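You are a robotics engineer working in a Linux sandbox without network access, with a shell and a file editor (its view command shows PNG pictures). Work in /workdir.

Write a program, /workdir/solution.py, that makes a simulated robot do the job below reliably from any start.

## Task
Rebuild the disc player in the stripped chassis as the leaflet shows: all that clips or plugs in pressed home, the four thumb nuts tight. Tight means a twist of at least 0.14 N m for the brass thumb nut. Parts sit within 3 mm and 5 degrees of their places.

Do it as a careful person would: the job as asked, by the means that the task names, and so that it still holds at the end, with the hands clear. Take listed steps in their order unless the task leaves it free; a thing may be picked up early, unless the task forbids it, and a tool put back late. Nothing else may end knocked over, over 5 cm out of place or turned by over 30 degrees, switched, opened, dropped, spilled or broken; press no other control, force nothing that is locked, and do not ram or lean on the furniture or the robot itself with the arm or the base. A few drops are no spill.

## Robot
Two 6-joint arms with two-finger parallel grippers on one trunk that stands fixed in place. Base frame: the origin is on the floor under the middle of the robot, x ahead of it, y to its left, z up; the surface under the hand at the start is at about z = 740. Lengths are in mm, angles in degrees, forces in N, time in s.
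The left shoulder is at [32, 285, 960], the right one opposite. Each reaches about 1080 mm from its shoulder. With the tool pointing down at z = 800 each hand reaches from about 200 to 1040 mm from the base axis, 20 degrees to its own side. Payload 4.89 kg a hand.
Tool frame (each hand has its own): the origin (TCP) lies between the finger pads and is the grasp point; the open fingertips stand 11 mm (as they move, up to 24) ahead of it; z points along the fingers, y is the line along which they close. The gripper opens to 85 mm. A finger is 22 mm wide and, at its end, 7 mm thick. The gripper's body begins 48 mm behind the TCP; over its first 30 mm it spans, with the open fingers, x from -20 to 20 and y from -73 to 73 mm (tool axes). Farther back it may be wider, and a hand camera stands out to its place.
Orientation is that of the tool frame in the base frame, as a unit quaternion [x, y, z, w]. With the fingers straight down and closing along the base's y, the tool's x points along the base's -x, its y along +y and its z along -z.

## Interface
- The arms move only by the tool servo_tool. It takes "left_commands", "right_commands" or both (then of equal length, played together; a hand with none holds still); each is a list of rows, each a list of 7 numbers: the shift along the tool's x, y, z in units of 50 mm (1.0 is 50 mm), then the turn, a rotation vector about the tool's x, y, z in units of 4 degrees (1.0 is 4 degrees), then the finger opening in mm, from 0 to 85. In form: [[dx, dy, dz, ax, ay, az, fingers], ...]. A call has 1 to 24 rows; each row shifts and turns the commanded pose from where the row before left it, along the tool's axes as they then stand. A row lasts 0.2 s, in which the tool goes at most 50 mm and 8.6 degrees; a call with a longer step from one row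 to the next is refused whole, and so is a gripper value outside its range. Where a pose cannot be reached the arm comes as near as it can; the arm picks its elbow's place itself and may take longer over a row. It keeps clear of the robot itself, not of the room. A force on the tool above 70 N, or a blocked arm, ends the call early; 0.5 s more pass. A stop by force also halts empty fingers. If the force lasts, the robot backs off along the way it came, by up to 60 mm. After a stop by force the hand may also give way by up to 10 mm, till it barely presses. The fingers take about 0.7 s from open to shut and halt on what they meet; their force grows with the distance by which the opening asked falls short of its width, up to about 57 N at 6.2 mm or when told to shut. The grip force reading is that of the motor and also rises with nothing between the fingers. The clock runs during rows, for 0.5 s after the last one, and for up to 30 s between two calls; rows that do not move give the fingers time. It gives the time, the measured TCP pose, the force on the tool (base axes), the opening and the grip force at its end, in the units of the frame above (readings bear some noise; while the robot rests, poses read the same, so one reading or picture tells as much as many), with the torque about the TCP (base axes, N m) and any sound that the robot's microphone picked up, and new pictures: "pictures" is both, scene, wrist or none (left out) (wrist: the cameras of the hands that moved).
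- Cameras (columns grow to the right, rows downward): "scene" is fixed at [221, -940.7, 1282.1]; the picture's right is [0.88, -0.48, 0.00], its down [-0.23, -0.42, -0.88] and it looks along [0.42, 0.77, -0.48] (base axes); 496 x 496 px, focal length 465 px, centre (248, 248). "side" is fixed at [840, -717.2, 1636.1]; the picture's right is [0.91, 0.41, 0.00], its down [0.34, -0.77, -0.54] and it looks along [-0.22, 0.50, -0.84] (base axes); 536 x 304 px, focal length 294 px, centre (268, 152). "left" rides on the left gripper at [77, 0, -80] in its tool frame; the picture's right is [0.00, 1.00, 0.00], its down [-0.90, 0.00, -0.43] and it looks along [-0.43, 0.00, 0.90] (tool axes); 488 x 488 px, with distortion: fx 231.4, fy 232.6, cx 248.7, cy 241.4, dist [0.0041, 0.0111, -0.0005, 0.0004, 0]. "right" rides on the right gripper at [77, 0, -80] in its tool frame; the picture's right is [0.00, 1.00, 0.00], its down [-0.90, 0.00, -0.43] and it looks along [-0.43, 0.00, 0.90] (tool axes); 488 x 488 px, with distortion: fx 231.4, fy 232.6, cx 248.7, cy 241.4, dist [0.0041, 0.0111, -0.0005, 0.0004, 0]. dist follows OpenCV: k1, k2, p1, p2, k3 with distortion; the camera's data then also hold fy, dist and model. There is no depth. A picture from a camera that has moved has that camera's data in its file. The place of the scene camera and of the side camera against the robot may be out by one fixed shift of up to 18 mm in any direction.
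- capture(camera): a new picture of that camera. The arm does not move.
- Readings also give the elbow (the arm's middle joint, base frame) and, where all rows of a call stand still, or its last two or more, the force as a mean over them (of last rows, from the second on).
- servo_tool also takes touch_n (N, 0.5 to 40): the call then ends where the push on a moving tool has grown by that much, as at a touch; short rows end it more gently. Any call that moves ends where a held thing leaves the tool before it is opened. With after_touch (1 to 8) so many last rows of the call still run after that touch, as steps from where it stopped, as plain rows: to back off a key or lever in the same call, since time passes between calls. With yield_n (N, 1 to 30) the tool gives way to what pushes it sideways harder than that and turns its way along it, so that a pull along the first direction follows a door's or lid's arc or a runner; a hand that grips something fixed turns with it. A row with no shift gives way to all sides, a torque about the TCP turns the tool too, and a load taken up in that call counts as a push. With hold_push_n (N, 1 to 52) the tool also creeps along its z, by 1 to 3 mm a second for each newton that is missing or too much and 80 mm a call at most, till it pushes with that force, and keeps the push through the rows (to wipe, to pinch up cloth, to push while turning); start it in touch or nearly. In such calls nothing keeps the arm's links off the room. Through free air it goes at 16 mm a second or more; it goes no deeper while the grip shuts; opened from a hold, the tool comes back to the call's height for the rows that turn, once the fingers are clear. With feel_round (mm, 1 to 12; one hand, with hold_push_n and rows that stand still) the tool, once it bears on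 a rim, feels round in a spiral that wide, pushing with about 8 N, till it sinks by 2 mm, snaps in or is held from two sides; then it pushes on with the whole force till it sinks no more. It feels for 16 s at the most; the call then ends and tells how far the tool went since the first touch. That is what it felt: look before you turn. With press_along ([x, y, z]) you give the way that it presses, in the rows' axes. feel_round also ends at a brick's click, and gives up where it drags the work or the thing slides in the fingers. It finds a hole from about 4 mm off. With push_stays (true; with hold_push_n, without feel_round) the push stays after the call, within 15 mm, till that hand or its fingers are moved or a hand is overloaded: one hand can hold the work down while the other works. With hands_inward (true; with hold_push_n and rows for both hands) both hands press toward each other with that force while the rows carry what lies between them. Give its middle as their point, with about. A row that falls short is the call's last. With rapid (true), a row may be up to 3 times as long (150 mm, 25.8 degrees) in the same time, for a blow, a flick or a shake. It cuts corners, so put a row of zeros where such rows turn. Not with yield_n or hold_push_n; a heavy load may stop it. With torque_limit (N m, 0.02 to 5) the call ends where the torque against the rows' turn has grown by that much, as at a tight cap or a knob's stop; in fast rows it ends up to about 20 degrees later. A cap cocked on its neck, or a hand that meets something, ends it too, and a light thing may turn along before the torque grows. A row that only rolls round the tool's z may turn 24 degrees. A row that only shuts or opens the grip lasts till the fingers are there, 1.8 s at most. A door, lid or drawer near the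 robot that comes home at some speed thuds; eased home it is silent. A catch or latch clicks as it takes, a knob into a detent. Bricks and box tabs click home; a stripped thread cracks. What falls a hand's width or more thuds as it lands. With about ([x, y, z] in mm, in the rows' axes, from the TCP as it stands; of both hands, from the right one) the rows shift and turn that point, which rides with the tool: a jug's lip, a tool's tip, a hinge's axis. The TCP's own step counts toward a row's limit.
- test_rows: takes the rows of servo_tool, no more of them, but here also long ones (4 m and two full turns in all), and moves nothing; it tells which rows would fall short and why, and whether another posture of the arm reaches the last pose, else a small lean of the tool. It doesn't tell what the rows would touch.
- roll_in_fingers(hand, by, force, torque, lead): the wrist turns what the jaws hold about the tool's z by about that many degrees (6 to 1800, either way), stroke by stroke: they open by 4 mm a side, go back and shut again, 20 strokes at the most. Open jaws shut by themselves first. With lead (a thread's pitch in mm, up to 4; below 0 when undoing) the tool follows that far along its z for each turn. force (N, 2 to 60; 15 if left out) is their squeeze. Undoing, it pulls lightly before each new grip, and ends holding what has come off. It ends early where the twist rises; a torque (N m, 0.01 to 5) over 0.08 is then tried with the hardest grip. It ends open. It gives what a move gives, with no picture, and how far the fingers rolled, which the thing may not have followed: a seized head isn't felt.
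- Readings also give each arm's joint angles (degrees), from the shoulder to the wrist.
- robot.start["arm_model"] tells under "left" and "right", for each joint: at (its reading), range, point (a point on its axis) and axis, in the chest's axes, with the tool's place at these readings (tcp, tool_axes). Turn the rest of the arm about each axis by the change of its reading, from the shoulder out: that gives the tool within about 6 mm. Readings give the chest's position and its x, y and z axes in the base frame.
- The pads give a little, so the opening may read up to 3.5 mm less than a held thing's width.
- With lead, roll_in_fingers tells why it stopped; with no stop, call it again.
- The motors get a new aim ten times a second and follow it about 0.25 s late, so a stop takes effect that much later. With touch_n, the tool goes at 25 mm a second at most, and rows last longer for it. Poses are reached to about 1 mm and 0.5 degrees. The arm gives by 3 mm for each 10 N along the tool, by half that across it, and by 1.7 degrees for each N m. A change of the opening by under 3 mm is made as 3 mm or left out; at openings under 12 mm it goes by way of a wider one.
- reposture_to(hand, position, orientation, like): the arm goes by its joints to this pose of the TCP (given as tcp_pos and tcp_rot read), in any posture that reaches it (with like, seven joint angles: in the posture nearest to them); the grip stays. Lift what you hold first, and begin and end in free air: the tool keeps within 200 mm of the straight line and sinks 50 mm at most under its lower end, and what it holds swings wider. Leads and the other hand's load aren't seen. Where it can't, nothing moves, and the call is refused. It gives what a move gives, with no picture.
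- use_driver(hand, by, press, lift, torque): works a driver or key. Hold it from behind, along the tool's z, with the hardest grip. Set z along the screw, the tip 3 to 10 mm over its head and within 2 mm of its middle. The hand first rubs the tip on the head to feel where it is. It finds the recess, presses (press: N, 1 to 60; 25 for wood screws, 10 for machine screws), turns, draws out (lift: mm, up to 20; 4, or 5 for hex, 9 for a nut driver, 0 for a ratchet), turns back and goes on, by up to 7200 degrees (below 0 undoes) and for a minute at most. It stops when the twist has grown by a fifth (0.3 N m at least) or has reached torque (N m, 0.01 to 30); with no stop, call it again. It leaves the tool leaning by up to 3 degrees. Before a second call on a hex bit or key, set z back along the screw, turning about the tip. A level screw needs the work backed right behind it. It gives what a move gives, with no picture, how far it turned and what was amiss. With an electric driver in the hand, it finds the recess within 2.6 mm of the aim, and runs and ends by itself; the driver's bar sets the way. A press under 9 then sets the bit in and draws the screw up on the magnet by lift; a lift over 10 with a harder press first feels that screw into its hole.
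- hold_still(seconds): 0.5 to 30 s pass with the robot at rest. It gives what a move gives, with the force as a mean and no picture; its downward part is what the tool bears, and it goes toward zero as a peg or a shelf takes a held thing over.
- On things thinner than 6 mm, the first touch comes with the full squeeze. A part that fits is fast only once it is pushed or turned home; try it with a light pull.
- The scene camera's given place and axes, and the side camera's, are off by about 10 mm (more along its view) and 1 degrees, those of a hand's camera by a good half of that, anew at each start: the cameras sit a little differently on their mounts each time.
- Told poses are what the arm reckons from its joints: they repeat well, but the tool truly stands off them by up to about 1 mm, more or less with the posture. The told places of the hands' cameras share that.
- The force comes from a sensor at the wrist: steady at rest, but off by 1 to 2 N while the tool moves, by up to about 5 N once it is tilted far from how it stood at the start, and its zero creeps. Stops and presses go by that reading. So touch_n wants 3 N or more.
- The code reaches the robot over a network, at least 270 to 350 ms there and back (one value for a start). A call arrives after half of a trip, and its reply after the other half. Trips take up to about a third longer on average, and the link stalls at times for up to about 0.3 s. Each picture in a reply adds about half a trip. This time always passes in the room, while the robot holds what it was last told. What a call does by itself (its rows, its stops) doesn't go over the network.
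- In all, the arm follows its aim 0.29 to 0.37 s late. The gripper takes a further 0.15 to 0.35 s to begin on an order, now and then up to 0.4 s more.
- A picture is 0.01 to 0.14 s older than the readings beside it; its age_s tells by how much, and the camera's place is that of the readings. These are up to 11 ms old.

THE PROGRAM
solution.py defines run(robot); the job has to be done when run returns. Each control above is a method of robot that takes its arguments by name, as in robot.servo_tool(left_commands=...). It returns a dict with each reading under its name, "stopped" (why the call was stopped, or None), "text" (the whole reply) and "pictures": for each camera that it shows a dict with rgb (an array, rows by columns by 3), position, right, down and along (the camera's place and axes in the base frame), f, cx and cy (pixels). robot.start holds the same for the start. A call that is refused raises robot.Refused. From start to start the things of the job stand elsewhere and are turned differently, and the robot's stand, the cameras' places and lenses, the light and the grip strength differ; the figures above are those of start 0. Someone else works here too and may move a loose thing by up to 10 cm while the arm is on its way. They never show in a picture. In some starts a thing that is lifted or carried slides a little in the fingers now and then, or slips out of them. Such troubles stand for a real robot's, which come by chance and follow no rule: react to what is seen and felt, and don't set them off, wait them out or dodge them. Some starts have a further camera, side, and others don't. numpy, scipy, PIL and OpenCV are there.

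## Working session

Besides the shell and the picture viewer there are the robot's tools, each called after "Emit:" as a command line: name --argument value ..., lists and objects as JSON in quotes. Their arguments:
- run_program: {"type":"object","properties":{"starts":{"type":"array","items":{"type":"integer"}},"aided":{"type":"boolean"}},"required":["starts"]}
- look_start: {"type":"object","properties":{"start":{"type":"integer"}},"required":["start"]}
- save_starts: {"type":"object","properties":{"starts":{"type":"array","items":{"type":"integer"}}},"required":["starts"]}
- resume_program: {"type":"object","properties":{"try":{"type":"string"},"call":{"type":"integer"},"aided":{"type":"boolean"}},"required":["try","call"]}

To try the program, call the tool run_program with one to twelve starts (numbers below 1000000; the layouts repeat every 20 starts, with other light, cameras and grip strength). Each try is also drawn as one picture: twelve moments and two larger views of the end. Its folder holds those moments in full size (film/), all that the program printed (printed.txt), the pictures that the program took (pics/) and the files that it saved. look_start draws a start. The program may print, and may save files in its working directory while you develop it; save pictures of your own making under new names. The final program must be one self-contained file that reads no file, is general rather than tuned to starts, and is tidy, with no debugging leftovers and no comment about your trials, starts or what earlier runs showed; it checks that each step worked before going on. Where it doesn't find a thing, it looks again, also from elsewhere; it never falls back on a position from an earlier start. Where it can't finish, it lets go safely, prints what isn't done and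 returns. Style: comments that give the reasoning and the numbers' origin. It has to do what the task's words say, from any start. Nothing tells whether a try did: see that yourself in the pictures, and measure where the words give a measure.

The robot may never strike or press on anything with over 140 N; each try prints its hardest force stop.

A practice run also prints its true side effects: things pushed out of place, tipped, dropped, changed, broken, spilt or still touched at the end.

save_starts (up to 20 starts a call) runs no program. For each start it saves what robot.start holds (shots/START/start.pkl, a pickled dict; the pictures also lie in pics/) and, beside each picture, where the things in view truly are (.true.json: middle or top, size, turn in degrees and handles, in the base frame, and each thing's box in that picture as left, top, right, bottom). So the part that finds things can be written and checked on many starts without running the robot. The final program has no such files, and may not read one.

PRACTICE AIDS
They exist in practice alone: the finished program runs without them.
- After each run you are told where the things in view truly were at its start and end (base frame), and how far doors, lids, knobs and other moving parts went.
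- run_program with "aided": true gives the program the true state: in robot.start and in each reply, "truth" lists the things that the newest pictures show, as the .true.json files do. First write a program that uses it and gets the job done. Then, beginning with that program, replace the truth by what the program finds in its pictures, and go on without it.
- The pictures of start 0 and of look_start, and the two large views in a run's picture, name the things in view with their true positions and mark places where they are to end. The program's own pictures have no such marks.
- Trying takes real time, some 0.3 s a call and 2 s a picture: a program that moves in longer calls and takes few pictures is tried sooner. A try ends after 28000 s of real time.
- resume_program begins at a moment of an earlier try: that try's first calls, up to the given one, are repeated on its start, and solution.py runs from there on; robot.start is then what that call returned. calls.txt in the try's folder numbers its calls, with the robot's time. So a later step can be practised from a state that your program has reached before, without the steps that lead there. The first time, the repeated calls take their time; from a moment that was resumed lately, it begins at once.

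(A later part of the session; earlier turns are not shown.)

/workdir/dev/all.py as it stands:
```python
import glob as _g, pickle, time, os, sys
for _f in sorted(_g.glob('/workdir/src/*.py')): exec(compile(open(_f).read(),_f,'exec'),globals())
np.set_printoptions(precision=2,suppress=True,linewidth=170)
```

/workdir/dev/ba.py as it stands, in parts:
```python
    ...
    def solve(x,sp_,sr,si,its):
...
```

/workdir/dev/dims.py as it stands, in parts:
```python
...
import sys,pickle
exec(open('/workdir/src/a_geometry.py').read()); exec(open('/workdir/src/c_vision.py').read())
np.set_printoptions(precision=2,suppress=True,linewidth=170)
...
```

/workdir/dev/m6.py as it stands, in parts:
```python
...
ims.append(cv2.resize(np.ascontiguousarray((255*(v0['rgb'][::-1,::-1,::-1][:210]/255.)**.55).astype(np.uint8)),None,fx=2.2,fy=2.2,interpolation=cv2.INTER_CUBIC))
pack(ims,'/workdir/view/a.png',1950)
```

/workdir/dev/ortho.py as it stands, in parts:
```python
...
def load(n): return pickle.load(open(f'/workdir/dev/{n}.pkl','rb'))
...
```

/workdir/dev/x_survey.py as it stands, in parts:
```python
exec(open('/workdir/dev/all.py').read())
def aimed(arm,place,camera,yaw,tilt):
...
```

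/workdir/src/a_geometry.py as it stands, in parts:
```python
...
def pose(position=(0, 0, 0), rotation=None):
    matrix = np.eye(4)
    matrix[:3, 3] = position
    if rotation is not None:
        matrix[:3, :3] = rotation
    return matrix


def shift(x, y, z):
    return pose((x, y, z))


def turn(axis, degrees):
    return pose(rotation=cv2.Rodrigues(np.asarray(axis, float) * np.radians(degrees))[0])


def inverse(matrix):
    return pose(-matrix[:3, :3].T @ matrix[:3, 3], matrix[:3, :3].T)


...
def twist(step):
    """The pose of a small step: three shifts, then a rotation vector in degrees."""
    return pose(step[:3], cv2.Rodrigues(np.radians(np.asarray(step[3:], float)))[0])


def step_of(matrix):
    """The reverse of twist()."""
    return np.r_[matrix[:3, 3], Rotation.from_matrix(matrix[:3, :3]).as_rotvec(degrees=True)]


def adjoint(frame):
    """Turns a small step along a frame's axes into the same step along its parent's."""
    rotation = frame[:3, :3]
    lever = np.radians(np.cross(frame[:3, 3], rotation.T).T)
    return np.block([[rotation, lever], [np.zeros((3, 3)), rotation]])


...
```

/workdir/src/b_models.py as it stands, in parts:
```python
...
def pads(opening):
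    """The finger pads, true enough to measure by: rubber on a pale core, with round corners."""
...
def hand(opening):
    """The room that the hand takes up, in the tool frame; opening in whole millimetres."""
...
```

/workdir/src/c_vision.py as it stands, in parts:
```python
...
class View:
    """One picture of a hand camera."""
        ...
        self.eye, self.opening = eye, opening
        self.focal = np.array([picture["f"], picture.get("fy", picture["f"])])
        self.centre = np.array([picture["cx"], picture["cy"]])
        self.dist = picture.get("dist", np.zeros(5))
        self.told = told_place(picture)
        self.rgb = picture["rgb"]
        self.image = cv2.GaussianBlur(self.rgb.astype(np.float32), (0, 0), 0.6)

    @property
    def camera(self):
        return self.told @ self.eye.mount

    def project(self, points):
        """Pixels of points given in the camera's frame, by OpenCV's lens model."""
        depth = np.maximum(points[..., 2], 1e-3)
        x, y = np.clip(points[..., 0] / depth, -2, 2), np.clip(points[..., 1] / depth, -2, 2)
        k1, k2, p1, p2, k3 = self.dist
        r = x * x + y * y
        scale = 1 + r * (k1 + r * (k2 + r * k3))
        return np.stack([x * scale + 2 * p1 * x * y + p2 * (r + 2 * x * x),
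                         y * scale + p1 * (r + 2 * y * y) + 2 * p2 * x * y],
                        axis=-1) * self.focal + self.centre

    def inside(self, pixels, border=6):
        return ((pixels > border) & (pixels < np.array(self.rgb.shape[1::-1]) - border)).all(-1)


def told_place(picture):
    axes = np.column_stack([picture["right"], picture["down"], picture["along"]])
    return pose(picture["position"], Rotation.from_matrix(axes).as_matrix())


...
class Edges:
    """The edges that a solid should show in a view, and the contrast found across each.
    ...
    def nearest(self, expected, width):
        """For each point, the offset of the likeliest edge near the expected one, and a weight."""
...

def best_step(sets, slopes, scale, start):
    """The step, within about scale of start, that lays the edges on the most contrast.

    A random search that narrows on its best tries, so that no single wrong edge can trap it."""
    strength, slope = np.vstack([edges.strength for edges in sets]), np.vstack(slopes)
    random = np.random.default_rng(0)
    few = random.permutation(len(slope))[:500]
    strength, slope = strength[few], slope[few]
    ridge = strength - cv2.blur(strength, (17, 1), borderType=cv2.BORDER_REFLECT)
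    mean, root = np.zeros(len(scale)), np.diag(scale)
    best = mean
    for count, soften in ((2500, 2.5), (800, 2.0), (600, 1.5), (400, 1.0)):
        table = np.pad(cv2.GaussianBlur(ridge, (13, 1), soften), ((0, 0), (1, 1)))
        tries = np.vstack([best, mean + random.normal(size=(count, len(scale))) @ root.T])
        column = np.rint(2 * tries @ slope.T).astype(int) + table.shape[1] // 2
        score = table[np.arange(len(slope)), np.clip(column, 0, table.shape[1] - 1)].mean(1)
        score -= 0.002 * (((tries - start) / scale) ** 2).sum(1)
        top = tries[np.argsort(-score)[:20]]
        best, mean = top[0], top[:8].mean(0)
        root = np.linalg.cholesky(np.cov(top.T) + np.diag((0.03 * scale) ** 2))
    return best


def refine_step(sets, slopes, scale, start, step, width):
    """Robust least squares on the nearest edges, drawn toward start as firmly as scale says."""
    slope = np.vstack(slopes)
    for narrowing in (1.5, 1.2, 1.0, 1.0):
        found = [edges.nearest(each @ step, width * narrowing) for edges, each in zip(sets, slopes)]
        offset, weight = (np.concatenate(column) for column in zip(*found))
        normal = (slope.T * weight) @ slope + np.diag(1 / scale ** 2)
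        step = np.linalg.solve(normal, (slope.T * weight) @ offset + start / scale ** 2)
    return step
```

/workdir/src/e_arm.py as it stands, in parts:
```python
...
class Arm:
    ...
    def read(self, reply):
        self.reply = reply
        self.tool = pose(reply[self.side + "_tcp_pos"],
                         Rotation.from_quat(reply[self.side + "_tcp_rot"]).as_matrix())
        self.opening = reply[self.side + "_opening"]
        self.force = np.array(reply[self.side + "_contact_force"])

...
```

Emit:
run_program --starts '[31,32,33,34,35,36,37,38,39]' --aided true

```text
start 31: the program ran to its end; ended at 80 s after 29 calls; force stops 0; side effects: none; picture: runs/008_start31/film.png
truly, at the start (base frame, mm): stripped player chassis middle [677.0, 75.0, 777.0], turned -90.0 degrees; mains switch block middle [802.0, 466.0, 762.0], turned -142.0 degrees; blue rubber damper middle [622.0, 473.0, 754.0], turned -70.0 degrees; blue rubber damper middle [629.0, 508.0, 754.0], turned -104.0 degrees; blue rubber damper middle [694.0, 524.0, 749.0], turned 161.0 degrees; blue rubber damper middle [802.0, 527.0, 747.0], turned -1.0 degrees; black disc drive middle [605.0, 363.0, 764.0], turned 104.0 degrees; blue display board middle [889.0, -353.0, 752.0], turned 50.0 degrees; black front panel middle [834.0, 115.0, 771.0], turned -90.0 degrees; brown mains board middle [784.0, 365.0, 762.0], turned 0.0 degrees; green decoder board middle [650.0, -187.0, 762.0], turned -90.0 degrees; finned cooler middle [717.0, -281.0, 758.0], turned -6.0 degrees; tuner module middle [766.0, -237.0, 766.0], turned -90.0 degrees; brass thumb nut middle [629.0, -266.0, 754.0], turned -15.0 degrees; brass thumb nut middle [568.0, -326.0, 754.0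], turned -150.0 degrees; brass thumb nut middle [787.0, -183.0, 754.0], turned -168.0 degrees
truly, at the end (base frame, mm): stripped player chassis middle [677.0, 75.0, 777.0], turned -90.0 degrees; mains switch block middle [802.0, 466.0, 762.0], turned -142.0 degrees; blue rubber damper middle [622.0, 473.0, 754.0], turned -70.0 degrees; blue rubber damper middle [629.0, 508.0, 754.0], turned -104.0 degrees; blue rubber damper middle [694.0, 524.0, 749.0], turned 161.0 degrees; black disc drive middle [605.0, 363.0, 764.0], turned 104.0 degrees; blue display board middle [889.0, -353.0, 752.0], turned 50.0 degrees; black front panel middle [834.0, 115.0, 771.0], turned -90.0 degrees; brown mains board middle [784.0, 365.0, 762.0], turned 0.0 degrees; green decoder board middle [650.0, -187.0, 762.0], turned -90.0 degrees; finned cooler middle [717.0, -281.0, 758.0], turned -6.0 degrees; tuner module middle [766.0, -237.0, 766.0], turned -90.0 degrees; brass thumb nut middle [629.0, -266.0, 754.0], turned -15.0 degrees; brass thumb nut middle [568.0, -326.0, 754.0], turned -150.0 degrees; brass thumb nut middle [787.0, -183.0, 754.0], turned -168.0 degrees; brass thumb nut middle [693.0, -337.0, 754.0], turned -48.0 degrees
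50.37300705909729

start 32: the program ran to its end; ended at 80 s after 29 calls; force stops 0; side effects: none; picture: runs/008_start32/film.png
truly, at the start (base frame, mm): stripped player chassis middle [577.0, 25.0, 777.0], turned -90.0 degrees; mains switch block middle [776.0, 392.0, 762.0], turned -93.0 degrees; blue rubber damper middle [372.0, 262.0, 746.0], turned 10.0 degrees; blue rubber damper middle [426.0, 309.0, 746.0], turned -38.0 degrees; blue rubber damper middle [639.0, 475.0, 746.0], turned -11.0 degrees; blue rubber damper middle [690.0, 420.0, 754.0], turned 8.0 degrees; black disc drive middle [547.0, 310.0, 764.0], turned -90.0 degrees; blue display board middle [790.0, -377.0, 752.0], turned -116.0 degrees; black front panel middle [734.0, 65.0, 771.0], turned -90.0 degrees; brown mains board middle [684.0, 315.0, 762.0], turned 0.0 degrees; green decoder board middle [519.0, -221.0, 762.0], turned 90.0 degrees; white ceramic fuse middle [757.0, 315.0, 759.0], turned -90.0 degrees; finned cooler middle [491.0, -304.0, 758.0], turned 25.0 degrees; tuner module middle [659.0, -322.0, 754.0], turned -4.0 degrees; brass thumb nut middle [611.0, -196.0, 754.0], turned -95.0 degrees; brass thumb nut middle [424.0, -397.0, 746.0], turned 117.0 degrees
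truly, at the end (base frame, mm): stripped player chassis middle [577.0, 25.0, 777.0], turned -90.0 degrees; mains switch block middle [776.0, 392.0, 762.0], turned -93.0 degrees; blue rubber damper middle [372.0, 262.0, 746.0], turned 10.0 degrees; blue rubber damper middle [426.0, 309.0, 746.0], turned -38.0 degrees; blue rubber damper middle [639.0, 475.0, 746.0], turned -11.0 degrees; blue rubber damper middle [690.0, 420.0, 754.0], turned 8.0 degrees; black disc drive middle [547.0, 310.0, 764.0], turned -90.0 degrees; blue display board middle [790.0, -377.0, 752.0], turned -116.0 degrees; black front panel middle [734.0, 65.0, 771.0], turned -90.0 degrees; brown mains board middle [684.0, 315.0, 762.0], turned 0.0 degrees; green decoder board middle [519.0, -221.0, 762.0], turned 90.0 degrees; finned cooler middle [491.0, -304.0, 758.0], turned 25.0 degrees; tuner module middle [659.0, -322.0, 754.0], turned -4.0 degrees; brass thumb nut middle [611.0, -196.0, 754.0], turned -95.0 degrees; brass thumb nut middle [424.0, -397.0, 746.0], turned 117.0 degrees; brass thumb nut middle [589.0, -296.0, 754.0], turned -29.0 degrees
50.54528069496155

start 33: the program ran to its end; ended at 74 s after 27 calls; force stops 0; side effects: none; picture: runs/008_start33/film.png
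truly, at the start (base frame, mm): stripped player chassis middle [727.0, 25.0, 777.0], turned -90.0 degrees; mains switch block middle [836.0, 441.0, 762.0], turned 167.0 degrees; blue rubber damper middle [602.0, 276.0, 746.0], turned -172.0 degrees; blue rubber damper middle [580.0, 386.0, 746.0], turned -150.0 degrees; blue rubber damper middle [914.0, 384.0, 754.0], turned -75.0 degrees; black disc drive middle [697.0, 310.0, 764.0], turned -90.0 degrees; blue display board middle [910.0, -420.0, 752.0], turned 86.0 degrees; black front panel middle [884.0, 65.0, 771.0], turned -90.0 degrees; brown mains board middle [834.0, 315.0, 762.0], turned 0.0 degrees; green decoder board middle [700.0, -237.0, 762.0], turned -90.0 degrees; white ceramic fuse middle [768.0, 458.0, 751.0], turned 127.0 degrees; finned cooler middle [825.0, -204.0, 758.0], turned 116.0 degrees; tuner module middle [816.0, -287.0, 766.0], turned -90.0 degrees; brass thumb nut middle [653.0, -308.0, 754.0], turned -18.0 degrees; brass thumb nut middle [562.0, -415.0, 746.0], turned 31.0 degrees; brass thumb nut middle [761.0, -338.0, 754.0], turned 63.0 degrees
truly, at the end (base frame, mm): stripped player chassis middle [727.0, 25.0, 777.0], turned -90.0 degrees; mains switch block middle [836.0, 441.0, 762.0], turned 167.0 degrees; blue rubber damper middle [602.0, 276.0, 746.0], turned -172.0 degrees; blue rubber damper middle [580.0, 386.0, 746.0], turned -150.0 degrees; black disc drive middle [697.0, 310.0, 764.0], turned -90.0 degrees; blue display board middle [910.0, -420.0, 752.0], turned 86.0 degrees; black front panel middle [884.0, 65.0, 771.0], turned -90.0 degrees; brown mains board middle [834.0, 315.0, 762.0], turned 0.0 degrees; green decoder board middle [700.0, -237.0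, 762.0], turned -90.0 degrees; finned cooler middle [825.0, -204.0, 758.0], turned 116.0 degrees; tuner module middle [816.0, -287.0, 766.0], turned -90.0 degrees; brass thumb nut middle [653.0, -308.0, 754.0], turned -18.0 degrees; brass thumb nut middle [562.0, -415.0, 746.0], turned 31.0 degrees; brass thumb nut middle [761.0, -338.0, 754.0], turned 63.0 degrees; brass thumb nut middle [796.0, -380.0, 754.0], turned -46.0 degrees; grey clamp bridge middle [890.0, -215.0, 755.0], turned -90.0 degrees
46.79320740699768

start 34: the program ran to its end; ended at 81 s after 29 calls; force stops 0; side effects: none; picture: runs/008_start34/film.png
truly, at the start (base frame, mm): stripped player chassis middle [627.0, 75.0, 777.0], turned -90.0 degrees; mains switch block middle [690.0, 528.0, 759.0], turned 42.0 degrees; blue rubber damper middle [350.0, 252.0, 746.0], turned -22.0 degrees; blue rubber damper middle [550.0, 502.0, 754.0], turned -13.0 degrees; blue rubber damper middle [691.0, 396.0, 754.0], turned -155.0 degrees; blue rubber damper middle [805.0, 315.0, 754.0], turned 92.0 degrees; black disc drive middle [551.0, 360.0, 764.0], turned 7.0 degrees; blue display board middle [754.0, -327.0, 753.0], turned -119.0 degrees; black front panel middle [784.0, 115.0, 771.0], turned -90.0 degrees; brown mains board middle [819.0, 473.0, 762.0], turned 77.0 degrees; green decoder board middle [600.0, -187.0, 762.0], turned -90.0 degrees; white ceramic fuse middle [643.0, 420.0, 751.0], turned 87.0 degrees; finned cooler middle [747.0, -163.0, 758.0], turned 7.0 degrees; tuner module middle [619.0, -258.0, 754.0], turned -23.0 degrees; brass thumb nut middle [532.0, -271.0, 754.0], turned -104.0 degrees; brass thumb nut middle [540.0, -321.0, 754.0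], turned 12.0 degrees
truly, at the end (base frame, mm): stripped player chassis middle [627.0, 75.0, 777.0], turned -90.0 degrees; mains switch block middle [690.0, 528.0, 759.0], turned 42.0 degrees; blue rubber damper middle [350.0, 252.0, 746.0], turned -22.0 degrees; blue rubber damper middle [550.0, 502.0, 754.0], turned -13.0 degrees; blue rubber damper middle [691.0, 396.0, 754.0], turned -155.0 degrees; blue rubber damper middle [805.0, 315.0, 754.0], turned 92.0 degrees; black disc drive middle [551.0, 360.0, 764.0], turned 7.0 degrees; blue display board middle [754.0, -327.0, 753.0], turned -119.0 degrees; black front panel middle [784.0, 115.0, 771.0], turned -90.0 degrees; brown mains board middle [819.0, 473.0, 762.0], turned 77.0 degrees; green decoder board middle [600.0, -187.0, 762.0], turned -90.0 degrees; white ceramic fuse middle [643.0, 420.0, 751.0], turned 87.0 degrees; finned cooler middle [747.0, -163.0, 758.0], turned 7.0 degrees; tuner module middle [619.0, -258.0, 754.0], turned -23.0 degrees; brass thumb nut middle [532.0, -271.0, 754.0], turned -104.0 degrees; brass thumb nut middle [540.0, -321.0, 754.0], turned 12.0 degrees
50.45625424385071

start 35: the program ran to its end; ended at 77 s after 29 calls; force stops 0; side effects: none; picture: runs/008_start35/film.png
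truly, at the start (base frame, mm): stripped player chassis middle [577.0, 25.0, 777.0], turned -90.0 degrees; mains switch block middle [716.0, 417.0, 762.0], turned -90.0 degrees; blue rubber damper middle [557.0, 456.0, 754.0], turned 74.0 degrees; blue rubber damper middle [374.0, 314.0, 746.0], turned 81.0 degrees; blue rubber damper middle [626.0, 406.0, 754.0], turned 36.0 degrees; blue rubber damper middle [769.0, 427.0, 754.0], turned 140.0 degrees; black disc drive middle [547.0, 310.0, 764.0], turned -90.0 degrees; blue display board middle [726.0, -347.0, 766.0], turned -90.0 degrees; black front panel middle [734.0, 65.0, 771.0], turned -90.0 degrees; brown mains board middle [684.0, 315.0, 762.0], turned 0.0 degrees; green decoder board middle [550.0, -237.0, 762.0], turned -90.0 degrees; white ceramic fuse middle [621.0, 449.0, 751.0], turned 63.0 degrees; finned cooler middle [679.0, -365.0, 758.0], turned -54.0 degrees; tuner module middle [679.0, -268.0, 755.0], turned 82.0 degrees; brass thumb nut middle [491.0, -333.0, 754.0], turned 5.0 degrees; brass thumb nut middle [484.0, -367.0, 754.0], turned 80.0 degrees
truly, at the end (base frame, mm): stripped player chassis middle [577.0, 25.0, 777.0], turned -90.0 degrees; mains switch block middle [716.0, 417.0, 762.0], turned -90.0 degrees; blue rubber damper middle [557.0, 456.0, 754.0], turned 74.0 degrees; blue rubber damper middle [374.0, 314.0, 746.0], turned 81.0 degrees; blue rubber damper middle [626.0, 406.0, 754.0], turned 36.0 degrees; blue rubber damper middle [769.0, 427.0, 754.0], turned 140.0 degrees; black disc drive middle [547.0, 310.0, 764.0], turned -90.0 degrees; blue display board middle [726.0, -347.0, 766.0], turned -90.0 degrees; black front panel middle [734.0, 65.0, 771.0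], turned -90.0 degrees; brown mains board middle [684.0, 315.0, 762.0], turned 0.0 degrees; green decoder board middle [550.0, -237.0, 762.0], turned -90.0 degrees; white ceramic fuse middle [621.0, 449.0, 751.0], turned 63.0 degrees; finned cooler middle [679.0, -365.0, 758.0], turned -54.0 degrees; tuner module middle [679.0, -268.0, 755.0], turned 82.0 degrees; brass thumb nut middle [491.0, -333.0, 754.0], turned 5.0 degrees; brass thumb nut middle [484.0, -367.0, 754.0], turned 80.0 degrees
50.66056275367737

start 36: the program ran to its end; ended at 79 s after 29 calls; force stops 0; side effects: none; picture: runs/008_start36/film.png
truly, at the start (base frame, mm): stripped player chassis middle [677.0, 75.0, 777.0], turned -90.0 degrees; mains switch block middle [860.0, 472.0, 762.0], turned 165.0 degrees; blue rubber damper middle [491.0, 455.0, 746.0], turned -53.0 degrees; blue rubber damper middle [512.0, 346.0, 746.0], turned -90.0 degrees; blue rubber damper middle [785.0, 467.0, 754.0], turned -73.0 degrees; blue rubber damper middle [694.0, 508.0, 754.0], turned 145.0 degrees; black disc drive middle [647.0, 360.0, 764.0], turned -90.0 degrees; blue display board middle [826.0, -297.0, 766.0], turned -90.0 degrees; black front panel middle [834.0, 115.0, 771.0], turned -90.0 degrees; brown mains board middle [784.0, 365.0, 762.0], turned 0.0 degrees; green decoder board middle [650.0, -187.0, 762.0], turned -90.0 degrees; white ceramic fuse middle [896.0, 290.0, 743.0], turned -142.0 degrees; finned cooler middle [767.0, -292.0, 758.0], turned -120.0 degrees; tuner module middle [787.0, -179.0, 754.0], turned 102.0 degrees; brass thumb nut middle [706.0, -261.0, 754.0], turned 2.0 degrees; brass thumb nut middle [554.0, -319.0, 749.0], turned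 160.0 degrees
truly, at the end (base frame, mm): stripped player chassis middle [677.0, 75.0, 777.0], turned -90.0 degrees; mains switch block middle [860.0, 472.0, 762.0], turned 165.0 degrees; blue rubber damper middle [491.0, 455.0, 746.0], turned -53.0 degrees; blue rubber damper middle [512.0, 346.0, 746.0], turned -90.0 degrees; blue rubber damper middle [785.0, 467.0, 754.0], turned -73.0 degrees; blue rubber damper middle [694.0, 508.0, 754.0], turned 145.0 degrees; black disc drive middle [647.0, 360.0, 764.0], turned -90.0 degrees; blue display board middle [826.0, -297.0, 766.0], turned -90.0 degrees; black front panel middle [834.0, 115.0, 771.0], turned -90.0 degrees; brown mains board middle [784.0, 365.0, 762.0], turned 0.0 degrees; green decoder board middle [650.0, -187.0, 762.0], turned -90.0 degrees; finned cooler middle [767.0, -292.0, 758.0], turned -120.0 degrees; tuner module middle [787.0, -179.0, 754.0], turned 102.0 degrees; brass thumb nut middle [706.0, -261.0, 754.0], turned 2.0 degrees; brass thumb nut middle [554.0, -319.0, 749.0], turned 160.0 degrees; brass thumb nut middle [705.0, -309.0, 754.0], turned 119.0 degrees
48.52453136444092

start 37: the program ran to its end; ended at 79 s after 29 calls; force stops 0; side effects: none; picture: runs/008_start37/film.png
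truly, at the start (base frame, mm): stripped player chassis middle [577.0, 25.0, 777.0], turned -90.0 degrees; mains switch block middle [792.0, 448.0, 759.0], turned 57.0 degrees; blue rubber damper middle [329.0, 339.0, 746.0], turned 28.0 degrees; blue rubber damper middle [565.0, 481.0, 747.0], turned 168.0 degrees; blue rubber damper middle [791.0, 328.0, 746.0], turned -11.0 degrees; blue rubber damper middle [639.0, 451.0, 754.0], turned 60.0 degrees; black disc drive middle [547.0, 310.0, 764.0], turned -90.0 degrees; blue display board middle [763.0, -354.0, 753.0], turned 13.0 degrees; black front panel middle [734.0, 65.0, 771.0], turned -90.0 degrees; brown mains board middle [684.0, 315.0, 762.0], turned 0.0 degrees; green decoder board middle [550.0, -237.0, 762.0], turned -90.0 degrees; white ceramic fuse middle [765.0, 261.0, 751.0], turned 87.0 degrees; finned cooler middle [661.0, -228.0, 758.0], turned 34.0 degrees; tuner module middle [583.0, -335.0, 754.0], turned 98.0 degrees; brass thumb nut middle [524.0, -324.0, 754.0], turned 93.0 degrees; brass thumb nut middle [608.0, -386.0, 754.0], turned 174.0 degrees
truly, at the end (base frame, mm): stripped player chassis middle [577.0, 25.0, 777.0], turned -90.0 degrees; mains switch block middle [792.0, 448.0, 759.0], turned 57.0 degrees; blue rubber damper middle [329.0, 339.0, 746.0], turned 28.0 degrees; blue rubber damper middle [565.0, 481.0, 747.0], turned 168.0 degrees; blue rubber damper middle [791.0, 328.0, 746.0], turned -11.0 degrees; blue rubber damper middle [639.0, 451.0, 754.0], turned 60.0 degrees; black disc drive middle [547.0, 310.0, 764.0], turned -90.0 degrees; blue display board middle [763.0, -354.0, 753.0], turned 13.0 degrees; black front panel middle [734.0, 65.0, 771.0],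 turned -90.0 degrees; brown mains board middle [684.0, 315.0, 762.0], turned 0.0 degrees; green decoder board middle [550.0, -237.0, 762.0], turned -90.0 degrees; finned cooler middle [661.0, -228.0, 758.0], turned 34.0 degrees; tuner module middle [583.0, -335.0, 754.0], turned 98.0 degrees; brass thumb nut middle [524.0, -324.0, 754.0], turned 93.0 degrees; brass thumb nut middle [608.0, -386.0, 754.0], turned 174.0 degrees; brass thumb nut middle [641.0, -334.0, 754.0], turned 48.0 degrees
50.33569622039795

start 38: the program ran to its end; ended at 80 s after 29 calls; force stops 0; side effects: none; picture: runs/008_start38/film.png
truly, at the start (base frame, mm): stripped player chassis middle [627.0, -25.0, 777.0], turned -90.0 degrees; mains switch block middle [846.0, 358.0, 759.0], turned -48.0 degrees; blue rubber damper middle [449.0, 173.0, 746.0], turned 16.0 degrees; blue rubber damper middle [458.0, 368.0, 746.0], turned 30.0 degrees; blue rubber damper middle [636.0, 406.0, 754.0], turned 125.0 degrees; blue rubber damper middle [693.0, 424.0, 749.0], turned 173.0 degrees; black disc drive middle [597.0, 260.0, 764.0], turned -90.0 degrees; blue display board middle [816.0, -419.0, 753.0], turned 125.0 degrees; black front panel middle [784.0, 15.0, 771.0], turned -90.0 degrees; brown mains board middle [734.0, 265.0, 762.0], turned 0.0 degrees; green decoder board middle [547.0, -276.0, 762.0], turned 83.0 degrees; white ceramic fuse middle [680.0, 401.0, 751.0], turned 177.0 degrees; finned cooler middle [708.0, -390.0, 758.0], turned -150.0 degrees; tuner module middle [642.0, -373.0, 754.0], turned -146.0 degrees; brass thumb nut middle [558.0, -402.0, 754.0], turned -127.0 degrees; brass thumb nut middle [661.0, -477.0, 749.0], turned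 -175.0 degrees
truly, at the end (base frame, mm): stripped player chassis middle [627.0, -25.0, 777.0], turned -90.0 degrees; mains switch block middle [846.0, 358.0, 759.0], turned -48.0 degrees; blue rubber damper middle [449.0, 173.0, 746.0], turned 16.0 degrees; blue rubber damper middle [458.0, 368.0, 746.0], turned 30.0 degrees; blue rubber damper middle [636.0, 406.0, 754.0], turned 125.0 degrees; black disc drive middle [597.0, 260.0, 764.0], turned -90.0 degrees; blue display board middle [816.0, -419.0, 753.0], turned 125.0 degrees; black front panel middle [784.0, 15.0, 771.0], turned -90.0 degrees; brown mains board middle [734.0, 265.0, 762.0], turned 0.0 degrees; green decoder board middle [547.0, -276.0, 762.0], turned 83.0 degrees; finned cooler middle [708.0, -390.0, 758.0], turned -150.0 degrees; tuner module middle [642.0, -373.0, 754.0], turned -146.0 degrees; brass thumb nut middle [558.0, -402.0, 754.0], turned -127.0 degrees; brass thumb nut middle [661.0, -477.0, 749.0], turned -175.0 degrees; brass thumb nut middle [649.0, -280.0, 754.0], turned -149.0 degrees; brass thumb nut middle [596.0, -463.0, 754.0], turned 153.0 degrees
50.397979974746704

start 39: the program ran to its end; ended at 78 s after 29 calls; force stops 0; side effects: none; picture: runs/008_start39/film.png
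truly, at the start (base frame, mm): stripped player chassis middle [677.0, 75.0, 777.0], turned -90.0 degrees; mains switch block middle [788.0, 507.0, 762.0], turned 142.0 degrees; blue rubber damper middle [537.0, 546.0, 746.0], turned -109.0 degrees; blue rubber damper middle [512.0, 388.0, 746.0], turned 121.0 degrees; blue rubber damper middle [723.0, 491.0, 754.0], turned 116.0 degrees; blue rubber damper middle [865.0, 468.0, 754.0], turned -66.0 degrees; black disc drive middle [647.0, 360.0, 764.0], turned -90.0 degrees; blue display board middle [788.0, -319.0, 753.0], turned 32.0 degrees; black front panel middle [834.0, 115.0, 771.0], turned -90.0 degrees; brown mains board middle [784.0, 365.0, 762.0], turned 0.0 degrees; green decoder board middle [650.0, -187.0, 762.0], turned -90.0 degrees; white ceramic fuse middle [845.0, 455.0, 751.0], turned -96.0 degrees; finned cooler middle [768.0, -203.0, 758.0], turned -35.0 degrees; tuner module middle [693.0, -304.0, 754.0], turned -136.0 degrees; brass thumb nut middle [611.0, -279.0, 754.0], turned 138.0 degrees; brass thumb nut middle [554.0, -371.0, 746.0], turned -95.0 degrees
truly, at the end (base frame, mm): stripped player chassis middle [677.0, 75.0, 777.0], turned -90.0 degrees; mains switch block middle [788.0, 507.0, 762.0], turned 142.0 degrees; blue rubber damper middle [537.0, 546.0, 746.0], turned -109.0 degrees; blue rubber damper middle [512.0, 388.0, 746.0], turned 121.0 degrees; blue rubber damper middle [723.0, 491.0, 754.0], turned 116.0 degrees; blue rubber damper middle [865.0, 468.0, 754.0], turned -66.0 degrees; black disc drive middle [647.0, 360.0, 764.0], turned -90.0 degrees; blue display board middle [788.0, -319.0, 753.0], turned 32.0 degrees; black front panel middle [834.0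, 115.0, 771.0], turned -90.0 degrees; brown mains board middle [784.0, 365.0, 762.0], turned 0.0 degrees; green decoder board middle [650.0, -187.0, 762.0], turned -90.0 degrees; white ceramic fuse middle [845.0, 455.0, 751.0], turned -96.0 degrees; finned cooler middle [768.0, -203.0, 758.0], turned -35.0 degrees; tuner module middle [693.0, -304.0, 754.0], turned -136.0 degrees; brass thumb nut middle [611.0, -279.0, 754.0], turned 138.0 degrees; brass thumb nut middle [554.0, -371.0, 746.0], turned -95.0 degrees
47.6265389919281
```

```bash
cd /workdir; mkdir -p data; for f in runs/00[678]_start*/survey.pkl; do n=$(echo $f | sed 's/.*start\([0-9]*\).*/\1/'); mv $f data/s$n.pkl; done; ls data | tr '\n' ' '
```

```text
s20.pkl s21.pkl s22.pkl s23.pkl s24.pkl s25.pkl s26.pkl s27.pkl s28.pkl s29.pkl s30.pkl s31.pkl s32.pkl s33.pkl s34.pkl s35.pkl s36.pkl s37.pkl s38.pkl s39.pkl 
```

```bash
cd /workdir && python - <<'E'
s=open('src/c_vision.py').read()
s=s.replace('''    def project(self, points):''','''    @property
    def tool(self):
        return self.told @ inverse(self.eye.told)

    def hiders(self, things):
        """The hand and these things, in the camera's frame."""
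        back = inverse(self.camera)
        return ([(hand(round(self.opening)), inverse(self.eye.on_tool))]
                + [(solid, back @ place) for solid, place in things])

    def edges(self, solid, place, things, reach):
        spacing = np.clip(round(solid.extent / 20) / 2 + 0.5, 1, 3)
        return Edges(self, solid, inverse(self.camera) @ place, self.hiders(things), reach, spacing)

    def project(self, points):''')
s=s.replace('''def best_step(sets, slopes, scale, start):
    """The step, within about scale of start, that lays the edges on the most contrast.
''','''def best_step(sets, slopes, start):
    """The step, a few units from start at most, that lays the edges on the most contrast.
''').replace("mean, root = np.zeros(len(scale)), np.diag(scale)","mean, root = np.zeros(len(start)), np.eye(len(start))").replace("size=(count, len(scale))","size=(count, len(start))").replace("(((tries - start) / scale) ** 2)","((tries - start) ** 2)").replace("np.diag((0.03 * scale) ** 2)","0.001 * np.eye(len(start))")
s=s[:s.index('def refine_step')]+'''def refine_step(sets, slopes, start, width):
    """Robust least squares on the nearest edges; a unit away from start costs as much as a
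    pixel's miss at one point."""
    slope, step = np.vstack(slopes), np.zeros(len(start))
    for narrowing in (1.5, 1.2, 1.0, 1.0):
        found = [edges.nearest(each @ step, width * narrowing) for edges, each in zip(sets, slopes)]
        offset, weight = (np.concatenate(column) for column in zip(*found))
        step = np.linalg.solve((slope.T * weight) @ slope + np.eye(len(start)),
                               (slope.T * weight) @ offset + start)
    return step


def leeway(frame, shifts, turns):
    """How far a thing may be off, along and about a frame's axes, as steps in the thing's own."""
    return adjoint(frame) * np.r_[shifts, turns]


def fit(solid, place, views, freedom, things=(), reach=12):
    """The solid's pose that best suits the views, and how well it does (0 to 1).

    freedom is a leeway() round place; reach is how many pixels off the first guess may be."""
    total, sets = np.zeros(6), []
    for reach, width in [(reach, None)] * (reach > 5) + [(5, 2.0), (4, 1.2), (4, 0.8)]:
        sets = [edges for edges in (view.edges(solid, place, things, reach) for view in views) if len(edges)]
        if sum(map(len, sets)) < 12:
            return place, 0.0
        slopes = [edges.slope @ freedom for edges in sets]
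        step = refine_step(sets, slopes, -total, width) if width else best_step(sets, slopes, -total)
        total, place = total + step, place @ twist(freedom @ step)
    return place, np.concatenate([edges.nearest(each @ step, 1.2)[1] for edges, each in zip(sets, slopes)]).mean()


def calibrate(eye, views, frame=None):
    """Corrects the camera's seat by its own fingers and, if its pose is roughly given, by the
    chassis. Returns the chassis's pose and the fit's worth.

    The fingers fix where the camera sits; the chassis, seen from several sides, how it is turned."""
    freedom = np.diag([5, 5, 5] + [0.05 if frame is None else 0.5] * 3 + [3, 3, 2, 0.02, 0.02, 0.6])
    total = np.zeros(12)
    rough = [(28, None), (10, None)] if frame is None else [(10, None)]
    for reach, width in rough + [(5, 2.0), (4, 1.2), (4, 0.8), (4, 0.8)]:
        sets, slopes = [], []
        for view in views:
            place = inverse(eye.on_tool)
            seen = [(Edges(view, pads(view.opening), place, [], reach, 1), place, 0)]
            if frame is not None:
                seen.append((view.edges(CHASSIS, frame, (), reach), inverse(view.camera) @ frame, 1))
            for edges, place, moves in seen:
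                if len(edges):
                    sets.append(edges)
                    slopes.append(np.c_[-edges.slope @ adjoint(inverse(place)), moves * edges.slope] @ freedom)
        if width:
            step = refine_step(sets, slopes, -total, width)
        else:  # the rough search moves one thing only: the camera, or else the chassis
            step, free = np.zeros(12), slice(0, 3) if frame is None else slice(6, 12)
            step[free] = best_step(sets, [each[:, free] for each in slopes], -total[free])
        total += step
        eye.mount = eye.mount @ twist((freedom @ step)[:6])
        frame = None if frame is None else frame @ twist((freedom @ step)[6:])
    return frame, np.concatenate([edges.nearest(each @ step, 1.2)[1] for edges, each in zip(sets, slopes)]).mean()
'''
open('src/c_vision.py','w').write(s)
E
cat > dev/rec.py <<'E'
exec(open('/workdir/dev/all.py').read())
def recording(n):
    D=pickle.load(open(f'/workdir/data/s{n}.pkl','rb'));E={};V={'left':[],'right':[]}
    for tag,h,p,g,T in D['log']:
        if h not in E: E[h]=Eye(inverse(T)@told_place(p))
        v=View(p,E[h],g);v.tag=tag;v.T=T;V[h].append(v)
    f=f'/workdir/data/cal{n}.pkl'
    if os.path.exists(f):
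        c=pickle.load(open(f,'rb'));D['frame']=c['frame']
        for h in E: E[h].mount=c[h]
    return D,E,V
def overlay(v,items,k=1.,gain=1.4,crop=None,size=None):
    """items: (solid, world pose[, things])"""
    P=[]
    for it in items:
        e=v.edges(it[0],it[1],it[2] if len(it)>2 else (),2) if it[1] is not None else Edges(v,it[0],inverse(v.eye.on_tool),[],2,1)
        if len(e): P.append(e.pixels)
    P=np.vstack(P) if P else np.zeros((0,2))
    lo,hi=np.array([0,0]),np.array([488,488])
    if crop and len(P): lo=np.maximum(P.min(0)-crop,0).astype(int);hi=np.minimum(P.max(0)+crop,487).astype(int)
    if size: k=size/(hi-lo).max()
    im=cv2.resize(np.ascontiguousarray(v.rgb[lo[1]:hi[1],lo[0]:hi[0],::-1]),None,fx=k,fy=k,interpolation=cv2.INTER_CUBIC);im=(255*(im/255.)**(1/gain)).astype(np.uint8)
    for p in (P-lo+.5)*k-.5: cv2.circle(im,tuple(np.rint(p*8).astype(int).tolist()),5,(255,0,255),-1,cv2.LINE_AA,3)
    return np.ascontiguousarray(im[::-1,::-1])
def pack(ims,out='/workdir/view/a.png',W=1800):
    x=y=h=0;pos=[]
    for im in ims:
        if x+im.shape[1]>W: x=0;y+=h+4;h=0
        pos.append((x,y));x+=im.shape[1]+4;h=max(h,im.shape[0])
    o=np.zeros((y+h,max(x+im.shape[1] for im,(x,y) in zip(ims,pos)),3),np.uint8)
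    for im,(x,y) in zip(ims,pos): o[y:y+im.shape[0],x:x+im.shape[1]]=im
    cv2.imwrite(out,o)
def label(im,t): cv2.putText(im,str(t),(3,13),0,0.45,(0,0,0),3);cv2.putText(im,str(t),(3,13),0,0.45,(0,255,255),1);return im
E
cat > dev/t_cal.py <<'E'
exec(open('/workdir/dev/rec.py').read())
for n in range(20,40):
    D,E,V=recording(n);out={}
    for h in E:
        E[h].mount=np.eye(4);t=time.time()
        vs=[v for v in V[h] if v.tag in('over','cal')]
        _,w0=calibrate(E[h],vs);m0=E[h].on_tool
        T0=shift(*D['C'][:2],748);F,w=calibrate(E[h],vs,T0@shift(2,-3,0)@turn(Z,.7));out[h]=E[h].mount;out['frame']=F
        print(n,h[0],'%.2f %.2f'%(w0,w),step_of(E[h].mount),(E[h].on_tool-m0)[:3,3],step_of(inverse(T0)@F)[[0,1,2,5]],'%.1f'%(time.time()-t))
    pickle.dump(out,open(f'/workdir/data/cal{n}.pkl','wb'))
E
python dev/t_cal.py
```

```text
20 l 0.48 0.45 [-3.8  -0.32  0.45 -0.44  0.62 -0.15] [ 0.47 -1.04  0.56] [ 0.    0.33 -0.42  0.16] 1.9
20 r 0.37 0.40 [ 3.58 11.3   3.25  0.86  0.82  0.58] [-1.09 -1.04 -1.13] [-0.32  0.7  -0.63  0.21] 2.0
21 l 0.44 0.44 [ 4.9  -1.04  3.55  0.25 -0.46  0.3 ] [-0.29  0.89 -0.27] [ 1.04 -0.    0.01  0.14] 2.0
21 r 0.46 0.46 [-2.72 -5.55 -7.24  0.18 -0.32  0.33] [-0.13  0.73 -0.26] [ 0.01  0.43 -0.26  0.2 ] 2.0
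22 l 0.44 0.42 [-3.09 -1.68  5.27  0.09  0.5   0.53] [ 0.01 -0.43 -0.05] [ 0.29 -0.04 -0.09  0.17] 1.9
22 r 0.55 0.53 [-0.08  2.44 -1.76 -0.13  0.51 -0.25] [ 0.23 -0.87  0.13] [-0.92  0.13 -1.16 -0.01] 2.0
23 l 0.48 0.45 [-0.29 -2.11 -8.63  0.08  0.07 -0.54] [ 0.02 -0.52 -0.08] [-0.4  -0.06 -0.68  0.14] 1.9
23 r 0.43 0.42 [-2.44  0.07  6.53  0.04  0.28 -0.86] [-0.   -1.09 -0.01] [-0.46  0.59 -0.31  0.29] 1.9
24 l 0.49 0.49 [-4.37  2.68  9.79 -0.63 -0.06 -0.02] [0.61 0.02 0.65] [-0.04 -0.33 -0.52  0.12] 1.9
24 r 0.50 0.49 [-5.16 -0.7   2.62 -0.17 -0.19 -0.33] [0.2  0.01 0.15] [-0.48 -0.   -0.76  0.17] 1.9
25 l 0.50 0.46 [ 0.68 -1.58  7.07 -0.17  0.1  -0.38] [ 0.2  -0.24  0.18] [ 0.35 -0.48 -0.66 -0.03] 1.9
25 r 0.40 0.37 [-0.84  3.   -7.08 -0.02  0.27  0.29] [ 0.09 -0.23  0.05] [ 0.78 -0.21 -0.19 -0.07] 1.9
26 l 0.43 0.39 [ 5.41  1.21 -1.14  0.03 -0.02  0.33] [-0.08  0.19 -0.08] [-0.36 -0.54 -0.61 -0.11] 1.9
26 r 0.45 0.49 [-7.8  -1.4   3.76 -0.06 -0.5  -0.59] [ 0.06  0.29 -0.03] [-0.37  0.45 -0.69  0.1 ] 1.9
27 l 0.47 0.48 [-0.5   6.54 -7.16  0.25  0.79  0.34] [-0.34 -1.09 -0.28] [-0.1  -0.01 -0.48  0.02] 1.9
27 r 0.22 0.19 [3.47 0.72 4.52 0.22 0.15 0.24] [-0.24 -0.07 -0.38] [1.21 2.22 1.51 0.18] 1.9
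28 l 0.48 0.47 [ 5.37  0.17  7.33 -0.1   0.35  0.21] [ 0.15 -0.3   0.06] [-0.16  0.06 -1.05  0.08] 1.9
28 r 0.47 0.48 [ 3.57  0.29  6.25 -0.17 -0.29  0.26] [0.15 0.54 0.19] [-0.21 -0.51 -1.03 -0.06] 1.9
29 l 0.42 0.41 [ -2.17   4.25 -12.09   0.32   0.04   0.12] [-0.4   0.03 -0.39] [-0.49 -1.01 -0.54 -0.19] 1.9
29 r 0.46 0.47 [ 2.47  0.41  1.05  0.52 -0.27 -0.38] [-0.5   0.12 -0.58] [ 0.17  0.4  -0.2   0.11] 2.0
30 l 0.49 0.47 [-0.66  5.5  11.18 -0.37  0.15 -0.59] [ 0.41 -0.46  0.41] [ 0.19 -0.17 -0.42  0.05] 1.9
30 r 0.50 0.50 [-1.58  2.27 -3.04  0.39 -0.32 -0.23] [-0.31  0.3  -0.48] [-0.42 -0.42 -1.52 -0.01] 1.9
31 l 0.48 0.47 [ 3.69 -3.39 -3.57 -0.23  0.11  0.23] [0.25 0.08 0.3 ] [ 0.19 -0.38 -0.21 -0.09] 1.9
31 r 0.40 0.39 [-1.08 -1.72  6.01  0.51  0.02  0.3 ] [-0.47  0.23 -0.58] [-0.32 -0.27 -1.3   0.12] 1.9
32 l 0.53 0.52 [ 0.64 -2.09  2.76 -0.35 -0.07  0.31] [0.42 0.35 0.38] [ 0.12 -0.13 -0.58 -0.04] 1.9
32 r 0.52 0.53 [ 2.97  2.59 -0.46  0.29  0.13 -0.16] [-0.25 -0.24 -0.35] [ 0.35 -0.06 -0.5  -0.06] 1.9
33 l 0.44 0.46 [ 0.98  6.31  2.5  -0.88  0.26  0.3 ] [ 1.08 -0.2   0.95] [-0.14 -0.31 -0.1  -0.08] 1.9
33 r 0.43 0.45 [ 0.94  2.43  8.11 -0.49 -0.4   0.9 ] [0.57 1.09 0.56] [ 0.33  0.13 -0.35 -0.02] 1.9
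34 l 0.50 0.47 [ 2.58 -3.   -0.56 -0.09  0.17  0.36] [0.16 0.02 0.12] [-0.09 -0.25 -1.14 -0.03] 1.9
34 r 0.49 0.49 [ 1.1   1.79  1.44  0.    0.53 -0.33] [ 0.06 -0.89  0.  ] [ 0.22 -0.27 -0.62 -0.04] 1.9
35 l 0.51 0.50 [ 4.29 -0.16 -5.46 -0.6   0.74 -0.12] [ 0.75 -1.19  0.66] [ 1.08  0.7  -0.65 -0.04] 2.0
35 r 0.46 0.43 [ 2.89  8.88  0.62  0.33  0.03 -0.  ] [-0.31 -0.04 -0.36] [-0.08  0.45 -0.55 -0.01] 2.0
36 l 0.51 0.54 [ 0.88 -2.35  8.7   0.28 -0.13  0.73] [-0.22  0.73 -0.33] [-0.17 -1.01  0.38 -0.13] 2.0
36 r 0.45 0.44 [-2.4   2.68 -0.72 -0.07  0.28  0.52] [ 0.13 -0.11  0.12] [ 0.39 -0.02 -0.49 -0.  ] 1.9
37 l 0.45 0.46 [-0.39  2.75 -5.13  0.62  0.11 -0.22] [-0.65 -0.31 -0.76] [ 0.21 -0.29 -0.62  0.11] 1.9
37 r 0.44 0.44 [ 3.16 -5.25  9.55  0.32 -0.02  0.31] [-0.21  0.26 -0.43] [-0.47  0.41 -0.62  0.02] 2.0
38 l 0.49 0.45 [-0.11 -0.64 -2.39  0.2   0.05 -0.01] [-0.18 -0.17 -0.24] [ 0.49  0.49 -0.4   0.28] 2.0
38 r 0.47 0.47 [-0.74 -0.69 -3.89  0.37 -0.54 -0.34] [-0.39  0.51 -0.45] [ 0.14  0.67 -0.39  0.22] 2.0
39 l 0.49 0.48 [ 2.88 -4.98  3.36  0.08 -0.29  0.23] [-0.05  0.66 -0.1 ] [ 0.11 -0.03 -0.52 -0.08] 1.9
39 r 0.39 0.39 [-2.12  0.09 -8.66  0.36 -0.26  0.42] [-0.4   0.71 -0.49] [-0.02 -0.68 -1.22 -0.07] 2.0
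```

```bash
cd /workdir && cat > /tmp/t.py <<'E'
exec(open('/workdir/dev/rec.py').read())
ims=[]
for n,h in((27,'right'),(25,'right')):
    D,E,V=recording(n)
    for i in(2,3,8): ims.append(overlay(V[h][i],[(pads(V[h][i].opening),None),(CHASSIS,D['frame'])] if i!=8 else [],k=1.25,gain=1.0))
pack(ims,W=1900)
E
python /tmp/t.py
```

```text
(no output)
```

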